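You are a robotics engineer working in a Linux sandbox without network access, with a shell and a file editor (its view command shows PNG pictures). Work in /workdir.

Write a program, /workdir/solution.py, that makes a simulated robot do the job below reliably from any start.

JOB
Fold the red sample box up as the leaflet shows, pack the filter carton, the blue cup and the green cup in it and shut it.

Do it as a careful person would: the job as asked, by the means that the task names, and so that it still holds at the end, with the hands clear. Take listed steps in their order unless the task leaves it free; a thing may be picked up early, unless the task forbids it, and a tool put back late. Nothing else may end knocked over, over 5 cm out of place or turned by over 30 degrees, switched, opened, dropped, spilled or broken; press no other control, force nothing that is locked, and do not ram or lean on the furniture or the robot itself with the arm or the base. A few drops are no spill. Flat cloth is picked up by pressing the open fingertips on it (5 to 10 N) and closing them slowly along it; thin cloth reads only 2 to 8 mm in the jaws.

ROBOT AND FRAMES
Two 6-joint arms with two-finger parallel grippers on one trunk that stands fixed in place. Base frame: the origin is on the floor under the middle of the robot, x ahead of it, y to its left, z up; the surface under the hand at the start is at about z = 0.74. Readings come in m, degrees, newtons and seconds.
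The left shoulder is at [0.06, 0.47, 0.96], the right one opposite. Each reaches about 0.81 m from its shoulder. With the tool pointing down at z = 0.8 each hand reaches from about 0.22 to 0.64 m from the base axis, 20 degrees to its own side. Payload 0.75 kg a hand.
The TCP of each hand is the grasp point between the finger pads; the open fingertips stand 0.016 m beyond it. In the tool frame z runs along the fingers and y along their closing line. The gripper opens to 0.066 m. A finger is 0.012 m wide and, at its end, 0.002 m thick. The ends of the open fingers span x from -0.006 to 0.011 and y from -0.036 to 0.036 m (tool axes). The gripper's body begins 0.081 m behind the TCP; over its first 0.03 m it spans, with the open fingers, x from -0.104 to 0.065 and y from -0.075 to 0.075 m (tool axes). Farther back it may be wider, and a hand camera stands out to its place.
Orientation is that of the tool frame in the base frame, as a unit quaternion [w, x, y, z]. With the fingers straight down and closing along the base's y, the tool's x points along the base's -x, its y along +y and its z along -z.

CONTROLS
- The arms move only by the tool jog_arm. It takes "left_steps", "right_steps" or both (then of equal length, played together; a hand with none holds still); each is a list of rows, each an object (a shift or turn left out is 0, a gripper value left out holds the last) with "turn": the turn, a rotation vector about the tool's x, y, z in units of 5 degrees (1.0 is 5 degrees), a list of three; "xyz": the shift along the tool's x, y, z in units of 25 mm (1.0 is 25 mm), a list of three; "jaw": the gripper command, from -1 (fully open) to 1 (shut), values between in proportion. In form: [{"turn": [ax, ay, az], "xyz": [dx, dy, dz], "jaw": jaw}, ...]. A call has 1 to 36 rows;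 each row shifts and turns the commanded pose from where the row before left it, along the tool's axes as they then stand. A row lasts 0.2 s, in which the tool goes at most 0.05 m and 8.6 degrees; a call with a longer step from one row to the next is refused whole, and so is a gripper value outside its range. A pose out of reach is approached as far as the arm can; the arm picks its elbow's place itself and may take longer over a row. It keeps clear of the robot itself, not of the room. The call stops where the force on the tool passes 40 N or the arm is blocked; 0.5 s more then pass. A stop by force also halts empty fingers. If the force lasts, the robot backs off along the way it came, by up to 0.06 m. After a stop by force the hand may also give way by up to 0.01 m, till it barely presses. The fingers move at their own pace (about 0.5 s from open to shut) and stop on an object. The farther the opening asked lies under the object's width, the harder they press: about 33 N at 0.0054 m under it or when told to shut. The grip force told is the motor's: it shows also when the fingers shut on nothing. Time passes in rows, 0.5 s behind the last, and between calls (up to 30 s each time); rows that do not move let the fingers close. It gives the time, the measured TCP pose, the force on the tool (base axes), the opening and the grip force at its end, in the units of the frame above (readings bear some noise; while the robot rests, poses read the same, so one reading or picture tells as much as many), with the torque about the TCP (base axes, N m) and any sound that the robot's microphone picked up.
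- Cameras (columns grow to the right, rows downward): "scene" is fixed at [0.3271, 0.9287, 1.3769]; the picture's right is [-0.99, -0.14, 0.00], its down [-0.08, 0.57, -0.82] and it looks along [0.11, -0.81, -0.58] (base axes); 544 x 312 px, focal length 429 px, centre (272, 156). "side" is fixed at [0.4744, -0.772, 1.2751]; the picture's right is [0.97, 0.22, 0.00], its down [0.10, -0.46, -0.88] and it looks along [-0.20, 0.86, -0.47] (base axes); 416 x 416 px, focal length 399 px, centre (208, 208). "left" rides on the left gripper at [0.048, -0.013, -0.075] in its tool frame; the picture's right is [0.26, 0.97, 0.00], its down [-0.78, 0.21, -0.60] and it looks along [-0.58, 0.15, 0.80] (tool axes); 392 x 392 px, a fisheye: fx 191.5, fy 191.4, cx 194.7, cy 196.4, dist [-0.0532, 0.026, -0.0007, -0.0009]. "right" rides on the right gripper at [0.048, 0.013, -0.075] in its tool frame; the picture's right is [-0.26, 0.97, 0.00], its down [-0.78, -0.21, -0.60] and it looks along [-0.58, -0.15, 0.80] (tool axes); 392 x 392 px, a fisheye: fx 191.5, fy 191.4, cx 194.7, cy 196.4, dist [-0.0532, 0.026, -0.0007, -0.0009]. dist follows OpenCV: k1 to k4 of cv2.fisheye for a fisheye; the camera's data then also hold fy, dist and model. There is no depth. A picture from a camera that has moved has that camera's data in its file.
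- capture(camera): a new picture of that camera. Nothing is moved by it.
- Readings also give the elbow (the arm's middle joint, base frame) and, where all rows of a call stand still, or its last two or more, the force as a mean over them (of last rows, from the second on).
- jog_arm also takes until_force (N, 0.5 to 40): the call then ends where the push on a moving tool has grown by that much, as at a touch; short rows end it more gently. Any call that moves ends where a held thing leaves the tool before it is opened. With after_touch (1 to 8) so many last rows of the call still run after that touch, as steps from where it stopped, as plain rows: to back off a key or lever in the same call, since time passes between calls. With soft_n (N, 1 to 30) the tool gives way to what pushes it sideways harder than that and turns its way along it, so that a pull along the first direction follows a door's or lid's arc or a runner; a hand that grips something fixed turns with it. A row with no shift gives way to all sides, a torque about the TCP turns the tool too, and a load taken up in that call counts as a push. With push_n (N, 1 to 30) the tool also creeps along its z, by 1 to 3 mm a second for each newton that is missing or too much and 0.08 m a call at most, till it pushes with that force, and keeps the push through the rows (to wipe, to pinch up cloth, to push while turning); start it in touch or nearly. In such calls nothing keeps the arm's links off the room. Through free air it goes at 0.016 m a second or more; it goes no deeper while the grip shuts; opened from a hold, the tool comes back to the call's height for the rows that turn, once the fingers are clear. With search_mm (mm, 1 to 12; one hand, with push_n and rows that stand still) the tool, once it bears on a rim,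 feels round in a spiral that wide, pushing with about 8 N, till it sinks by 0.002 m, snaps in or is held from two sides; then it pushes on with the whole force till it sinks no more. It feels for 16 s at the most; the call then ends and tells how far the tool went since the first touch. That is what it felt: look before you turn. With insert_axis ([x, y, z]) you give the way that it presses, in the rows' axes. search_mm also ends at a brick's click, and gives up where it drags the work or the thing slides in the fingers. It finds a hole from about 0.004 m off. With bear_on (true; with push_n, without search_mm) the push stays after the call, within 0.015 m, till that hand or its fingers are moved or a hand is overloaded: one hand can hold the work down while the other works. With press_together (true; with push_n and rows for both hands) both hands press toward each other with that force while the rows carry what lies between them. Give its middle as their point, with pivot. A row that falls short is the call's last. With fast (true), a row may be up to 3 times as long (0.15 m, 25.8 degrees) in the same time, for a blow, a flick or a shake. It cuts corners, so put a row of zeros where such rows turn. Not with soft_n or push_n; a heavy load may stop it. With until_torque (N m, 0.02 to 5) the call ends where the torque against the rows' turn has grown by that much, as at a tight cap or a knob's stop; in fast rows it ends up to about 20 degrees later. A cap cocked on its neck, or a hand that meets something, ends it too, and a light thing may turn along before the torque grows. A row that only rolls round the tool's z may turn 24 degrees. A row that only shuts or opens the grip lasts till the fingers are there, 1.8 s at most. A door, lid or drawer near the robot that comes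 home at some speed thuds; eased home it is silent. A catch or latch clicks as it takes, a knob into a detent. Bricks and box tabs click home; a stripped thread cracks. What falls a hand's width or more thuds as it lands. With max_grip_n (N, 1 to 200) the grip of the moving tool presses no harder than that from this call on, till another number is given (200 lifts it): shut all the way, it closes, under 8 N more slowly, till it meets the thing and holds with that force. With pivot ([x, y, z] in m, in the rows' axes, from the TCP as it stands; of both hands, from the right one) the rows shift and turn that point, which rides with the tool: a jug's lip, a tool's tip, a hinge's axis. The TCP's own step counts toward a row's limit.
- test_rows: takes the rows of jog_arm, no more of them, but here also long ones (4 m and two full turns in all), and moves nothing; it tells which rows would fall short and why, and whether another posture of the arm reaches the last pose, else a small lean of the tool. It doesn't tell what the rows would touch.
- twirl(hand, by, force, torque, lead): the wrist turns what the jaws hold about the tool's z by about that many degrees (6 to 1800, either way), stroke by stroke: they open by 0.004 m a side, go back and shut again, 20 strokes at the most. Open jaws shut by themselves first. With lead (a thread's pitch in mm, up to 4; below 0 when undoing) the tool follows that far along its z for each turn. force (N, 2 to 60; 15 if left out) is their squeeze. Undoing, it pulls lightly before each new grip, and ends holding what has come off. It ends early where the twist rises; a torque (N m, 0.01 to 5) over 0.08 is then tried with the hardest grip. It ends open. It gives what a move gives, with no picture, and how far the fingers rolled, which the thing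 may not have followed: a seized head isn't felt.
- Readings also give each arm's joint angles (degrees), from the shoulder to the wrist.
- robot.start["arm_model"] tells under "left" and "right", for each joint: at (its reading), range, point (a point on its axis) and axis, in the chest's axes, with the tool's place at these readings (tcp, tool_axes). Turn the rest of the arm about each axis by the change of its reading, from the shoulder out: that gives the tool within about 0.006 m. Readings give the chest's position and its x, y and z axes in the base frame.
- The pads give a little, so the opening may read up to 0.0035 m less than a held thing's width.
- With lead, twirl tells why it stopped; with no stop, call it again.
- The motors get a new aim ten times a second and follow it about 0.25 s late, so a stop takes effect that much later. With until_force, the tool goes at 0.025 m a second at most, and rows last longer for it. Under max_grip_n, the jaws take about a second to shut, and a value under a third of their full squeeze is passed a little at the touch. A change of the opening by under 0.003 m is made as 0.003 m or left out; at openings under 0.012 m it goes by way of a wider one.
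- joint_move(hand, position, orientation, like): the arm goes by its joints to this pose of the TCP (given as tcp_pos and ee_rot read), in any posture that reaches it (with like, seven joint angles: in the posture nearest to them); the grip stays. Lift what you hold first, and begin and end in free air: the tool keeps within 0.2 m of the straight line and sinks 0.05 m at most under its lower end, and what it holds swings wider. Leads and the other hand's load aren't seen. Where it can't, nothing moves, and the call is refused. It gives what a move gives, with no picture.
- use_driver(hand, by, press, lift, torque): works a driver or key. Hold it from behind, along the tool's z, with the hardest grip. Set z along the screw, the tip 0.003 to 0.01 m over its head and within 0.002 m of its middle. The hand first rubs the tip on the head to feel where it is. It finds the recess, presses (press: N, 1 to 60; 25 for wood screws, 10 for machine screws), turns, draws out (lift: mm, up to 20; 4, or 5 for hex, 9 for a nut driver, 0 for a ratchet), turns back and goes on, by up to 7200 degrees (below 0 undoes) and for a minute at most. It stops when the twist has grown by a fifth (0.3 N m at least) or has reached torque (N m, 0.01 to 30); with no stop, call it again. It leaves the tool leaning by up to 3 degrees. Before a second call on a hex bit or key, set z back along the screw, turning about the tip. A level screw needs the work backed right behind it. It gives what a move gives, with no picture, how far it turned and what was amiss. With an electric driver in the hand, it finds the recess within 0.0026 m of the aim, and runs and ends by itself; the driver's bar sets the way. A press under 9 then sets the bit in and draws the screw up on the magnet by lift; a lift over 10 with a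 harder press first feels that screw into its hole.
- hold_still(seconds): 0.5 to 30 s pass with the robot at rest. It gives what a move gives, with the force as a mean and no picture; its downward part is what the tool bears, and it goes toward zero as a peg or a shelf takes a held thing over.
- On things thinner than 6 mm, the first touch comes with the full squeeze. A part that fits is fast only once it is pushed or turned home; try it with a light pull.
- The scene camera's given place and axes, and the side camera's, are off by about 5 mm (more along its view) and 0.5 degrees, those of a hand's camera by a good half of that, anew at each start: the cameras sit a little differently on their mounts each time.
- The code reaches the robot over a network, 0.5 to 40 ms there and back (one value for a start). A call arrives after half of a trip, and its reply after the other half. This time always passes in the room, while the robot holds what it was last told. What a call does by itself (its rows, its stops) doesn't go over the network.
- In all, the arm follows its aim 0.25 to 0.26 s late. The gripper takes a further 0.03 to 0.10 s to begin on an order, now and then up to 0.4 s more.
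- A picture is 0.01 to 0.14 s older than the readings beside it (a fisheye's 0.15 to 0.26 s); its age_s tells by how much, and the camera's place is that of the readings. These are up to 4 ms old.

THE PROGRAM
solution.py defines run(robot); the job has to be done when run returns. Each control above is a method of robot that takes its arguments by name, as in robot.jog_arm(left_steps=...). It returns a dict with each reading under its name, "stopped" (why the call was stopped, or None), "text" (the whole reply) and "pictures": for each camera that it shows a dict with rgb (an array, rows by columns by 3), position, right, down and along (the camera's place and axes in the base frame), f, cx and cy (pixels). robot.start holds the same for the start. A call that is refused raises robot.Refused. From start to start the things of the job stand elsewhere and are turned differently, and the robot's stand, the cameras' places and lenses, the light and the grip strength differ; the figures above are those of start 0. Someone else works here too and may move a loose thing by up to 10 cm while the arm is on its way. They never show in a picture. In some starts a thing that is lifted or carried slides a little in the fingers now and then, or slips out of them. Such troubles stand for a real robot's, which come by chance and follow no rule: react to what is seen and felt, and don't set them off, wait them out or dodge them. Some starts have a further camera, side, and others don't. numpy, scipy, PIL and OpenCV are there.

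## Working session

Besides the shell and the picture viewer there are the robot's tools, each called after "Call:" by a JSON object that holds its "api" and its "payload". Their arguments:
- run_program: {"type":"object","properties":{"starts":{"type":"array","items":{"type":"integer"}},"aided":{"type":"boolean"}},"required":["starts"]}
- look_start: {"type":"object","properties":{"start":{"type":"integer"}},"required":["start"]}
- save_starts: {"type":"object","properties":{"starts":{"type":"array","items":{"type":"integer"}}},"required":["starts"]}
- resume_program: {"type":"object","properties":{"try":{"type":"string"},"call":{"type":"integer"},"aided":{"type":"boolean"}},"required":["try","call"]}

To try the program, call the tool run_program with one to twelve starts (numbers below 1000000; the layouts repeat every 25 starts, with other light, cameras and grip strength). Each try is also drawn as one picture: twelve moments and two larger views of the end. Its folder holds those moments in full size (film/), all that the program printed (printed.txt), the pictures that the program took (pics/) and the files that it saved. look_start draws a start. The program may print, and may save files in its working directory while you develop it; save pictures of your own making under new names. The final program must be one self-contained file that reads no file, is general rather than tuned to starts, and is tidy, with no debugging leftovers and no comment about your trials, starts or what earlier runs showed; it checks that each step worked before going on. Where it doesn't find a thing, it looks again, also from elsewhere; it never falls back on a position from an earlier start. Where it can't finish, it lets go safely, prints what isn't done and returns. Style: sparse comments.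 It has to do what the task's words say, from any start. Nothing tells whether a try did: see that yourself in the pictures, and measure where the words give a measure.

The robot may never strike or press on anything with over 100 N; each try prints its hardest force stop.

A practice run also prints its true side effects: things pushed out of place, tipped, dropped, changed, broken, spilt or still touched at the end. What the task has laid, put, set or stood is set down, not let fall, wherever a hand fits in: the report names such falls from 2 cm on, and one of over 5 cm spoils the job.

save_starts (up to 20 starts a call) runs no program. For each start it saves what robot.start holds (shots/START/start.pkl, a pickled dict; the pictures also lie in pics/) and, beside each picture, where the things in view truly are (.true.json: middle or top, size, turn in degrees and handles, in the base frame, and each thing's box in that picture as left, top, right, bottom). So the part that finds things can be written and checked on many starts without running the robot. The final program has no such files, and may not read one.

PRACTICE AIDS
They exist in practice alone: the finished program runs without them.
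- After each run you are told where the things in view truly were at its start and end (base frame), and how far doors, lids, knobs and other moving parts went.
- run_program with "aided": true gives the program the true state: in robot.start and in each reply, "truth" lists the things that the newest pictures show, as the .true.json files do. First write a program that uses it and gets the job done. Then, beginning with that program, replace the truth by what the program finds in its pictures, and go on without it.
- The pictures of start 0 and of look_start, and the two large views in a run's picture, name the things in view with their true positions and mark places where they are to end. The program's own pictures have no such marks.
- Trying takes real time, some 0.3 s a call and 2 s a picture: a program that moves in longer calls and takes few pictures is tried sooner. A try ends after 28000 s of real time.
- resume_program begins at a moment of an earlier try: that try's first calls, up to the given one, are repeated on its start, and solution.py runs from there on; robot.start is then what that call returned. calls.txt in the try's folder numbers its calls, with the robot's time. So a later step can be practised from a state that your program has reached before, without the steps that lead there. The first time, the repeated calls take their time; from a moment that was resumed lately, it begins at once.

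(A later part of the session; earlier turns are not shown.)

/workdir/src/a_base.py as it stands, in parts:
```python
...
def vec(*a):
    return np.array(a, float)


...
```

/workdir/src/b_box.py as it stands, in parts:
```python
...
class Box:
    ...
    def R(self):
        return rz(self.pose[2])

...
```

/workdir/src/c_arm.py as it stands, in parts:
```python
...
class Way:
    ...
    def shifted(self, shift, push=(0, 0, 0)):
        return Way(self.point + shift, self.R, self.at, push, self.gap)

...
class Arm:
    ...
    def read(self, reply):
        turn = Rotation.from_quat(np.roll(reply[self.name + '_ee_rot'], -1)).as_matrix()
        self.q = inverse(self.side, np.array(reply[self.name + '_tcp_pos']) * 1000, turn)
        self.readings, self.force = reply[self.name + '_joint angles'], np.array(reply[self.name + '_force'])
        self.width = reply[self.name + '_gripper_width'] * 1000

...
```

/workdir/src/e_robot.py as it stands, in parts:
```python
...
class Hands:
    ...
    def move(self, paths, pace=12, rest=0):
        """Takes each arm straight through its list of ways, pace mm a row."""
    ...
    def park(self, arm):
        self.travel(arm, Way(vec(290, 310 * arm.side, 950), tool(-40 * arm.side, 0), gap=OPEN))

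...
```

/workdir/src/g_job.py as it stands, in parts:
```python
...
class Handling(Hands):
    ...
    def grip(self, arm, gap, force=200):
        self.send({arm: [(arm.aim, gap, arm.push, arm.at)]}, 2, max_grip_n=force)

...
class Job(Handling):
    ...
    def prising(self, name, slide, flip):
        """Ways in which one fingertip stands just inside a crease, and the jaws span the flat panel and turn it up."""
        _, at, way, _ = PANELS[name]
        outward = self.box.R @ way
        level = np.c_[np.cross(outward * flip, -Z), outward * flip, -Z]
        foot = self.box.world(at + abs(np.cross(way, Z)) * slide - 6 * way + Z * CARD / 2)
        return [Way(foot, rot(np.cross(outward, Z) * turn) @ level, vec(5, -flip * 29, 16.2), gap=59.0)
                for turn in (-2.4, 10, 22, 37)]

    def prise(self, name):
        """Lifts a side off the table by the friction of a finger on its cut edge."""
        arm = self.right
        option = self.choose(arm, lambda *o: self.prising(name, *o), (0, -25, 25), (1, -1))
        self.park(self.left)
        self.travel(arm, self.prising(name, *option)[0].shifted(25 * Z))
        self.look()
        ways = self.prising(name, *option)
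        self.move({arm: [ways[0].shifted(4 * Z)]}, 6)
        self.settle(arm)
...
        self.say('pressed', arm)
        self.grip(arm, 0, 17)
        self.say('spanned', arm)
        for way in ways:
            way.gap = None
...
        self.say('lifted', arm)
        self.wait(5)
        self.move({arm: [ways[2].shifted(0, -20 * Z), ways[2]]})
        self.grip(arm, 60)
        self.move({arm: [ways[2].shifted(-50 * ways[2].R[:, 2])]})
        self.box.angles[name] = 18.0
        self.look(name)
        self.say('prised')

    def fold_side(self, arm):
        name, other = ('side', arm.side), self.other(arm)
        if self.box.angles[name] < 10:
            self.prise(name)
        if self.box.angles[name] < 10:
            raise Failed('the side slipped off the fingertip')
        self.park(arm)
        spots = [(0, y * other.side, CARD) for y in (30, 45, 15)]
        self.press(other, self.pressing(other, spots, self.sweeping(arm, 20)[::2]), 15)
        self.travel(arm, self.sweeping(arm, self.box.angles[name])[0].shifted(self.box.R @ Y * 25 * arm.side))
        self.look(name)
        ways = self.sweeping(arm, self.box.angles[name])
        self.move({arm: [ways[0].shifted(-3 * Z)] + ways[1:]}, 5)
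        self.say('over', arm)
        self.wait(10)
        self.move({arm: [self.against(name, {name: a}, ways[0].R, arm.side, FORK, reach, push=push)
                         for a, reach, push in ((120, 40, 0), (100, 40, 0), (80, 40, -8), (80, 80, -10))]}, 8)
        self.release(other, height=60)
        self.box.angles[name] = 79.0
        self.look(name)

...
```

Call:
{"api": "resume_program", "payload": {"try": "065_start15", "call": 81, "aided": true}}

```text
start 15: the program ran to its end; ended at 214 s after 53 calls; force stops 0; side effects: none; picture: runs/066_start15/film.png
truly, at the start (base frame, m): red sample box middle [0.324, -0.195, 0.741], turned -88.0 degrees; filter carton middle [0.332, 0.134, 0.755], turned 5.0 degrees; red sample box inside top [0.325, -0.195, 0.743], turned -88.0 degrees; blue cup middle [0.357, -0.458, 0.756], turned 68.0 degrees; green cup middle [0.274, -0.422, 0.754], turned -115.0 degrees; red sample box left side middle [0.321, -0.079, 0.741], turned to 0.0 degrees (shut 90.0, open 0.0); red sample box left front ear middle [0.231, -0.081, 0.741], turned to -0.0 degrees (shut 90.0, open 0.0); red sample box left back ear middle [0.409, -0.077, 0.741], turned to 0.0 degrees (shut 90.0, open 0.0); red sample box front wall middle [0.235, -0.197, 0.741], turned to -0.0 degrees (shut 90.0, open 0.0); red sample box wall top middle [0.207, -0.198, 0.741], turned to -0.0 degrees (shut 90.0, open 0.0); red sample box inner wall middle [0.18, -0.199, 0.741], turned to -0.0 degrees (shut 90.0, open 0.0); red sample box back wall middle [0.413, -0.193, 0.741], turned to -0.0 degrees (shut 90.0, open 0.0); red sample box left lid wing middle [0.496, -0.085, 0.741], turned to 0.0 degrees (shut 90.0, open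 0.0); red sample box right side middle [0.327, -0.311, 0.741], turned to 0.0 degrees (shut 90.0, open 0.0); red sample box right back ear middle [0.415, -0.308, 0.741], turned to 0.0 degrees (shut 90.0, open 0.0); red sample box right front ear middle [0.237, -0.313, 0.741], turned to -0.0 degrees (shut 90.0, open 0.0)
truly, at the end (base frame, m): red sample box middle [0.338, -0.138, 0.741], turned -92.0 degrees; filter carton middle [0.345, 0.298, 0.755], turned 0.0 degrees; red sample box inside top [0.34, -0.139, 0.743], turned -92.0 degrees; blue cup middle [0.357, -0.458, 0.756], turned 68.0 degrees; green cup middle [0.414, -0.514, 0.754], turned -97.0 degrees; red sample box right side middle [0.334, -0.254, 0.747], turned to 13.7 degrees (shut 90.0, open 0.0); red sample box right back ear middle [0.422, -0.257, 0.747], turned to 0.1 degrees (shut 90.0, open 0.0); red sample box right front ear middle [0.244, -0.25, 0.747], turned to 0.2 degrees (shut 90.0, open 0.0); red sample box back wall middle [0.427, -0.142, 0.741], turned to 0.0 degrees (shut 90.0, open 0.0); red sample box front wall middle [0.25, -0.135, 0.742], turned to 0.0 degrees (shut 90.0, open 0.0); red sample box wall top middle [0.222, -0.134, 0.742], turned to 0.0 degrees (shut 90.0, open 0.0); red sample box right lid wing middle [0.509, -0.25, 0.742], turned to 0.0 degrees (shut 90.0, open 0.0); red sample box inner wall middle [0.194, -0.133, 0.742], turned to 0.0 degrees (shut 90.0, open 0.0); red sample box lid middle [0.51, -0.145, 0.742], turned to -0.0 degrees (shut 90.0, open 0.0); red sample box left side middle [0.343, -0.023, 0.747], turned to 13.9 degrees (shut 90.0, open 0.0); red sample box left back ear middle [0.431, -0.027, 0.748], turned to 0.4 degrees (shut 90.0, open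 0.0)
truly, parts that move: red sample box left side turns from 90 (shut) to 0 (open) degrees: 0 at the start, -0.1 to 38.3 on the way, 13.9 at the end; red sample box left front ear turns from 90 (shut) to 0 (open) degrees: -0 at the start, -0 to 0.2 on the way, 0.2 at the end; red sample box left back ear turns from 90 (shut) to 0 (open) degrees: 0 at the start, 0 to 0.4 on the way, 0.4 at the end; red sample box front wall turns from 90 (shut) to 0 (open) degrees: -0 at the start, -0 to 0.2 on the way, 0 at the end; red sample box wall top turns from 90 (shut) to 0 (open) degrees: -0 at the start, -0 to -0 on the way, 0 at the end; red sample box inner wall turns from 90 (shut) to 0 (open) degrees: -0 at the start, -0 to -0 on the way, 0 at the end; red sample box back wall turns from 90 (shut) to 0 (open) degrees: -0 at the start, -0 to 0.3 on the way, 0 at the end; red sample box left lid wing turns from 90 (shut) to 0 (open) degrees: 0 at the start, 0 to 0.1 on the way, 0.1 at the end
```

```bash
cd /workdir && W=230 ./L; grep gauge runs/065_start15/log.txt
```

```text
== 066_start15
choice right [0, 1] 21.3
probe 2 [83.01, 4.25] [142.21, 3.58]
probe 0 [83.49, 4.26] [142.23, 1.59]
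probe -1 [84.79, 4.7] [142.39, 1.38]
probe -2 [85.09, 5.65] [142.33, 1.43]
probe -3 [85.47, 6.68] [142.24, 1.59]
probe -4 [85.66, 7.64] [142.34, 1.64]
probe -2 [84.6, 5.91] [142.14, 1.56]
probe -1 [84.22, 4.95] [142.22, 1.5]
[166] spanned r aim [-0.0, 85.2, 3.0] err [-2.4, 0.6, 1.4] F [2.0, 4.0, 15.0] w 49.3 
   1 [90.43, 4.44] [139.71, 3.19] 49.3 11.4 1.7
   3 [89.94, 4.08] [139.23, 4.41] 49.3 10.7 3.6
   6 [90.07, 4.14] [139.28, 7.24] 49.3 13.7 6.9
   9 [91.51, 4.27] [138.47, 9.98] 47.3 11.9 9.7
   12 [91.39, 4.26] [138.03, 12.12] 47.3 12.5 12.3
   16 [91.59, 4.22] [137.22, 15.06] 46.9 11.9 16.1
   20 [91.93, 4.62] [136.27, 18.62] 46.5 11.0 20.4
   28 [92.0, 4.99] [133.77, 24.73] 46.2 12.5 28.2
   38 [91.48, 5.66] [128.79, 32.22] 45.8 11.2 38.3
[179] off sL=14 box [0.0, -8.0, 0.0]
choice right [0, -1] 30
probe 2 [-85.98, 3.48] [-144.38, 2.85]
probe 0 [-85.89, 3.6] [-144.63, 0.97]
probe -1 [-85.88, 4.37] [-144.57, 0.79]
probe -2 [-86.06, 5.39] [-144.68, 0.89]
probe -3 [-85.89, 6.65] [-144.83, 1.04]
probe -4 [-85.89, 7.57] [-144.73, 1.03]
probe -2 [-85.88, 5.38] [-144.89, 0.73]
probe -1 [-85.65, 4.16] [-144.75, 0.7]
[197] spanned r aim [-0.0, -85.2, 3.0] err [1.3, -3.9, 0.8] F [-6.0, -7.0, 38.0] w 50.0  box [0.0, -4.0, 0.0]
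   1 [-92.79, 3.66] [-142.77, 2.54] 50.0 11.8 1.9
   3 [-92.82, 3.68] [-142.82, 4.25] 50.0 12.3 3.9
   6 [-92.59, 3.87] [-142.49, 7.03] 50.0 11.5 7.1
   9 [-92.66, 3.66] [-142.32, 9.51] 50.0 11.4 10.3
   12 [-92.68, 3.73] [-141.69, 12.03] 49.7 11.3 13.3
   16 [-92.69, 4.19] [-140.58, 15.91] 49.3 13.2 17.8
   20 [-92.52, 4.33] [-139.44, 19.49] 49.3 12.4 22.0
   28 [-95.67, 4.61] [-136.67, 25.02] 45.8 12.4 29.6
   38 [-95.42, 5.1] [-132.31, 32.24] 45.8 12.5 39.4
[214] off sR=14 box [2.0, 4.0, 0.0]
END 134 213.7 real 34
gauge [-4.2, 2.2, 0.3] [[0.6, -0.2, -0.1, -0.5, 3.7, 1.0, 1.2, 0.6, -0.8, -0.1, 0.2, 0.0, -0.1, 0.5, 1.0, -0.0, -0.4, -0.3], [0.5, 0.1, 0.1, 0.3, -0.2, 2.5, -1.2, -0.6, 0.9, -0.1, -0.2, 0.0, -5.6, -1.1, 2.2, -0.1, -0.4, 0.0]]
```

```bash
cd /workdir && python3 - <<'E'
p='src/g_job.py'; s=open(p).read()
s=s.replace("* slide - 6 * way +","* slide - 4 * way +").replace("vec(5, -flip * 29, 16.2), gap=59.0)","vec(5, -flip * 29, 16.2), gap=56.0)")
s=s.replace("for turn in (-2.4, 10, 22, 37)]","for turn in (-2.8, -2, -1, 1, 4, 8, 13, 22, 37)]").replace("self.grip(arm, 0, 17)","self.grip(arm, 0, 13)")
s=s.replace('''        for way in ways:
            way.gap = None
        self.move({arm: [way.shifted(0, -20 * Z) for way in ways[1:]]})
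''','''        for way in ways[1:]:
            way.gap = None
            self.move({arm: [way.shifted(0, -20 * Z)]})
''').replace("ways[2].shifted(0, -20 * Z), ways[2]]","ways[-2].shifted(0, -20 * Z), ways[-2]]").replace("[ways[2].shifted(-50 * ways[2].R[:, 2])]","[ways[-2].shifted(-50 * ways[-2].R[:, 2])]")
s=s.replace("(0, -25, 25), (1, -1))\n        self.park(self.left)","(0, -25, 25), (1, -1))\n        self.park(self.left)")
s=s.replace("for y in (30, 45, 15)]","for y in (30, 45, 15)]")
open(p,'w').write(s)
E
grep -n "def prising" -A42 src/g_job.py | grep -n "ways\[" ; ./go 18
```

```text
18:172-        self.move({arm: [ways[0].shifted(4 * Z)]}, 6)
20:174-        self.move({arm: [ways[0].shifted(0, -20 * Z)]}, 3)
24:178-        for way in ways[1:]:
29:183-        self.move({arm: [ways[-2].shifted(0, -20 * Z), ways[-2]]})
31:185-        self.move({arm: [ways[-2].shifted(-50 * ways[-2].R[:, 2])]})
```

Call:
{"api": "run_program", "payload": {"starts": [7,10,15], "aided": true}}

```text
start 7: the program ran to its end; ended at 995 s after 647 calls; force stops 0; side effects: none; picture: runs/067_start7/film.png
truly, at the start (base frame, m): red sample box middle [0.358, -0.106, 0.741], turned -98.0 degrees; filter carton middle [0.352, 0.176, 0.755], turned -148.0 degrees; red sample box inside top [0.359, -0.106, 0.743], turned -98.0 degrees; blue cup middle [0.311, -0.347, 0.756], turned -165.0 degrees; green cup middle [0.459, -0.377, 0.754], turned 50.0 degrees; red sample box left side middle [0.375, 0.009, 0.741], turned to 0.0 degrees (shut 90.0, open 0.0); red sample box left front ear middle [0.286, 0.022, 0.741], turned to -0.0 degrees (shut 90.0, open 0.0); red sample box left back ear middle [0.462, -0.004, 0.741], turned to 0.0 degrees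 (shut 90.0, open 0.0); red sample box front wall middle [0.27, -0.093, 0.741], turned to -0.0 degrees (shut 90.0, open 0.0); red sample box wall top middle [0.242, -0.089, 0.741], turned to -0.0 degrees (shut 90.0, open 0.0); red sample box back wall middle [0.445, -0.119, 0.741], turned to -0.0 degrees (shut 90.0, open 0.0); red sample box inner wall middle [0.215, -0.085, 0.741], turned to -0.0 degrees (shut 90.0, open 0.0); red sample box left lid wing middle [0.546, -0.028, 0.741], turned to 0.0 degrees (shut 90.0, open 0.0); red sample box lid middle [0.528, -0.132, 0.741], turned to -0.0 degrees (shut 90.0, open 0.0); red sample box right side middle [0.34, -0.221, 0.741], turned to 0.0 degrees (shut 90.0, open 0.0); red sample box right front ear middle [0.251, -0.208, 0.741], turned to -0.0 degrees (shut 90.0, open 0.0)
truly, at the end (base frame, m): red sample box middle [0.348, 0.362, 0.741], turned 173.0 degrees; filter carton middle [0.382, 0.338, 0.758], turned 84.0 degrees; red sample box inside top [0.347, 0.36, 0.743], turned 173.0 degrees; blue cup middle [0.262, 0.094, 0.756], turned 80.0 degrees; green cup middle [0.319, -0.493, 0.754], turned 34.0 degrees; red sample box lid flap middle [0.321, 0.156, 0.844], turned to 66.4 degrees (shut 90.0, open 0.0); red sample box right lid wing middle [0.24, 0.223, 0.812], turned to 84.7 degrees (shut 90.0, open 0.0); red sample box lid middle [0.328, 0.205, 0.795], turned to -1.8 degrees (shut 90.0, open 0.0); red sample box right back ear middle [0.276, 0.308, 0.767], turned to 85.5 degrees (shut 90.0, open 0.0); red sample box left lid wing middle [0.416, 0.201, 0.812], turned to 85.4 degrees (shut 90.0, open 0.0); red sample box right side middle [0.256, 0.374, 0.766], turned to 88.8 degrees (shut 90.0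, open 0.0); red sample box back wall middle [0.337, 0.278, 0.754], turned to 30.8 degrees (shut 90.0, open 0.0); red sample box wall top middle [0.355, 0.423, 0.791], turned to 81.5 degrees (shut 90.0, open 0.0); red sample box left back ear middle [0.404, 0.292, 0.767], turned to 86.1 degrees (shut 90.0, open 0.0); red sample box right front ear middle [0.293, 0.43, 0.767], turned to 89.6 degrees (shut 90.0, open 0.0); red sample box inner wall middle [0.355, 0.419, 0.767], turned to 97.5 degrees (shut 90.0, open 0.0)
truly, parts that move: red sample box left side turns from 90 (shut) to 0 (open) degrees: 0 at the start, 0 to 141.6 on the way, 88.8 at the end; red sample box left front ear turns from 90 (shut) to 0 (open) degrees: -0 at the start, -14.7 to 145.4 on the way, 89.6 at the end; red sample box left back ear turns from 90 (shut) to 0 (open) degrees: 0 at the start, -14.6 to 146 on the way, 86.1 at the end; red sample box front wall turns from 90 (shut) to 0 (open) degrees: -0 at the start, -0 to 91.4 on the way, 89.5 at the end; red sample box wall top turns from 90 (shut) to 0 (open) degrees: -0 at the start, -0 to 98.1 on the way, 81.5 at the end; red sample box back wall turns from 90 (shut) to 0 (open) degrees: -0 at the start, -1.9 to 83.6 on the way, 30.8 at the end; red sample box inner wall turns from 90 (shut) to 0 (open) degrees: -0 at the start, -0 to 109.3 on the way, 97.5 at the end; red sample box left lid wing turns from 90 (shut) to 0 (open) degrees: 0 at the start, -0.1 to 143.6 on the way, 85.4 at the end

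start 10: the program ran to its end; ended at 1108 s after 735 calls; force stops 0; side effects: none; picture: runs/067_start10/film.png
truly, at the start (base frame, m): red sample box middle [0.333, -0.099, 0.741], turned -103.0 degrees; filter carton middle [0.437, 0.104, 0.755], turned -87.0 degrees; red sample box inside top [0.335, -0.099, 0.743], turned -103.0 degrees; blue cup middle [0.299, -0.312, 0.756], turned -31.0 degrees; green cup middle [0.478, -0.443, 0.754], turned -33.0 degrees; red sample box left front ear middle [0.272, 0.035, 0.741], turned to -0.0 degrees (shut 90.0, open 0.0); red sample box front wall middle [0.246, -0.079, 0.741], turned to -0.0 degrees (shut 90.0, open 0.0); red sample box left side middle [0.359, 0.014, 0.741], turned to 0.0 degrees (shut 90.0, open 0.0); red sample box wall top middle [0.219, -0.072, 0.741], turned to -0.0 degrees (shut 90.0, open 0.0); red sample box inner wall middle [0.193, -0.066, 0.741], turned to -0.0 degrees (shut 90.0, open 0.0); red sample box left back ear middle [0.445, -0.006, 0.741], turned to 0.0 degrees (shut 90.0, open 0.0); red sample box back wall middle [0.419, -0.119, 0.741], turned to -0.0 degrees (shut 90.0, open 0.0); red sample box right front ear middle [0.219, -0.191, 0.741], turned to -0.0 degrees (shut 90.0, open 0.0); red sample box right side middle [0.306, -0.212, 0.741], turned to 0.0 degrees (shut 90.0, open 0.0); red sample box left lid wing middle [0.527, -0.037, 0.741], turned to 0.0 degrees (shut 90.0, open 0.0); red sample box right back ear middle [0.392, -0.232, 0.741], turned to 0.0 degrees (shut 90.0, open 0.0)
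truly, at the end (base frame, m): red sample box middle [0.353, 0.368, 0.741], turned 176.0 degrees; filter carton middle [0.39, 0.342, 0.758], turned -91.0 degrees; red sample box inside top [0.353, 0.366, 0.743], turned 176.0 degrees; blue cup middle [0.256, 0.093, 0.756], turned -143.0 degrees; green cup middle [0.319, -0.492, 0.754], turned -37.0 degrees; red sample box lid flap middle [0.34, 0.16, 0.842], turned to 66.3 degrees (shut 90.0, open 0.0); red sample box right lid wing middle [0.255, 0.221, 0.811], turned to 86.1 degrees (shut 90.0, open 0.0); red sample box lid middle [0.343, 0.21, 0.794], turned to -1.7 degrees (shut 90.0, open 0.0); red sample box right back ear middle [0.284, 0.309, 0.767], turned to 85.4 degrees (shut 90.0, open 0.0); red sample box right side middle [0.261, 0.374, 0.766], turned to 88.8 degrees (shut 90.0, open 0.0); red sample box back wall middle [0.347, 0.283, 0.754], turned to 30.1 degrees (shut 90.0, open 0.0); red sample box left lid wing middle [0.432, 0.21, 0.811], turned to 85.0 degrees (shut 90.0, open 0.0); red sample box wall top middle [0.356, 0.429, 0.791], turned to 82.4 degrees (shut 90.0, open 0.0); red sample box left back ear middle [0.413, 0.301, 0.767], turned to 85.5 degrees (shut 90.0, open 0.0); red sample box right front ear middle [0.294, 0.433, 0.767], turned to 89.6 degrees (shut 90.0, open 0.0); red sample box inner wall middle [0.356, 0.425, 0.767], turned to 96.7 degrees (shut 90.0, open 0.0)
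truly, parts that move: red sample box left front ear turns from 90 (shut) to 0 (open) degrees: -0 at the start, -8.7 to 147 on the way, 89.6 at the end; red sample box front wall turns from 90 (shut) to 0 (open) degrees: -0 at the start, -0 to 91.4 on the way, 89.5 at the end; red sample box left side turns from 90 (shut) to 0 (open) degrees: 0 at the start, 0 to 138.7 on the way, 88.8 at the end; red sample box wall top turns from 90 (shut) to 0 (open) degrees: -0 at the start, -0.1 to 97.6 on the way, 82.4 at the end; red sample box inner wall turns from 90 (shut) to 0 (open) degrees: -0 at the start, -0 to 109.1 on the way, 96.7 at the end; red sample box left back ear turns from 90 (shut) to 0 (open) degrees: 0 at the start, -8.7 to 144.8 on the way, 85.5 at the end; red sample box back wall turns from 90 (shut) to 0 (open) degrees: -0 at the start, -0.6 to 81.8 on the way, 30.1 at the end; red sample box right front ear turns from 90 (shut) to 0 (open) degrees: -0 at the start, -17.9 to 146.1 on the way, 89.6 at the end

start 15: the program ran to its end; ended at 1029 s after 660 calls; force stops 1, the hardest at 40 N; side effects: none; picture: runs/067_start15/film.png
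truly, at the start (base frame, m): red sample box middle [0.324, -0.195, 0.741], turned -88.0 degrees; filter carton middle [0.332, 0.134, 0.755], turned 5.0 degrees; red sample box inside top [0.325, -0.195, 0.743], turned -88.0 degrees; blue cup middle [0.357, -0.458, 0.756], turned 68.0 degrees; green cup middle [0.274, -0.422, 0.754], turned -115.0 degrees; red sample box left side middle [0.321, -0.079, 0.741], turned to 0.0 degrees (shut 90.0, open 0.0); red sample box left front ear middle [0.231, -0.081, 0.741], turned to -0.0 degrees (shut 90.0, open 0.0); red sample box left back ear middle [0.409, -0.077, 0.741], turned to 0.0 degrees (shut 90.0, open 0.0); red sample box front wall middle [0.235, -0.197, 0.741], turned to -0.0 degrees (shut 90.0, open 0.0); red sample box wall top middle [0.207, -0.198, 0.741], turned to -0.0 degrees (shut 90.0, open 0.0); red sample box inner wall middle [0.18, -0.199, 0.741], turned to -0.0 degrees (shut 90.0, open 0.0); red sample box back wall middle [0.413, -0.193, 0.741], turned to -0.0 degrees (shut 90.0, open 0.0); red sample box left lid wing middle [0.496, -0.085, 0.741], turned to 0.0 degrees (shut 90.0, open 0.0); red sample box right side middle [0.327, -0.311, 0.741], turned to 0.0 degrees (shut 90.0, open 0.0); red sample box right back ear middle [0.415, -0.308, 0.741], turned to 0.0 degrees (shut 90.0, open 0.0); red sample box right front ear middle [0.237, -0.313, 0.741], turned to -0.0 degrees (shut 90.0, open 0.0)
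truly, at the end (base frame, m): red sample box middle [0.403, -0.058, 0.741], turned -121.0 degrees; red sample box wall top middle [0.351, -0.027, 0.791], turned to 81.1 degrees (shut 90.0, open 0.0); red sample box front wall middle [0.348, -0.025, 0.766], turned to 89.5 degrees (shut 90.0, open 0.0); red sample box lid flap middle [0.358, -0.031, 0.773], turned to 88.0 degrees (shut 90.0, open 0.0); red sample box inner wall middle [0.354, -0.029, 0.767], turned to 97.9 degrees (shut 90.0, open 0.0); red sample box left lid wing middle [0.452, 0.015, 0.774], turned to 87.8 degrees (shut 90.0, open 0.0); red sample box lid middle [0.409, -0.062, 0.792], turned to 91.5 degrees (shut 90.0, open 0.0); red sample box left side middle [0.45, 0.021, 0.766], turned to 89.4 degrees (shut 90.0, open 0.0); red sample box left front ear middle [0.383, 0.027, 0.766], turned to 89.6 degrees (shut 90.0, open 0.0); red sample box back wall middle [0.459, -0.091, 0.766], turned to 87.3 degrees (shut 90.0, open 0.0); red sample box right lid wing middle [0.362, -0.136, 0.774], turned to 87.8 degrees (shut 90.0, open 0.0); red sample box right side middle [0.356, -0.137, 0.766], turned to 89.4 degrees (shut 90.0, open 0.0); box leaflet middle [0.676, 0.181, 0.873], turned -89.0 degrees
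truly, parts that move: red sample box left side turns from 90 (shut) to 0 (open) degrees: 0 at the start, -0.1 to 142.6 on the way, 89.4 at the end; red sample box left front ear turns from 90 (shut) to 0 (open) degrees: -0 at the start, -17.8 to 146.4 on the way, 89.6 at the end; red sample box left back ear turns from 90 (shut) to 0 (open) degrees: 0 at the start, -17.8 to 146.1 on the way, 89.4 at the end; red sample box front wall turns from 90 (shut) to 0 (open) degrees: -0 at the start, -0 to 91.1 on the way, 89.5 at the end; red sample box wall top turns from 90 (shut) to 0 (open) degrees: -0 at the start, -0 to 97.6 on the way, 81.1 at the end; red sample box inner wall turns from 90 (shut) to 0 (open) degrees: -0 at the start, -0 to 110.3 on the way, 97.9 at the end; red sample box back wall turns from 90 (shut) to 0 (open) degrees: -0 at the start, -0.9 to 90.5 on the way, 87.3 at the end; red sample box left lid wing turns from 90 (shut) to 0 (open) degrees: 0 at the start, -0.2 to 143.4 on the way, 87.8 at the end
```

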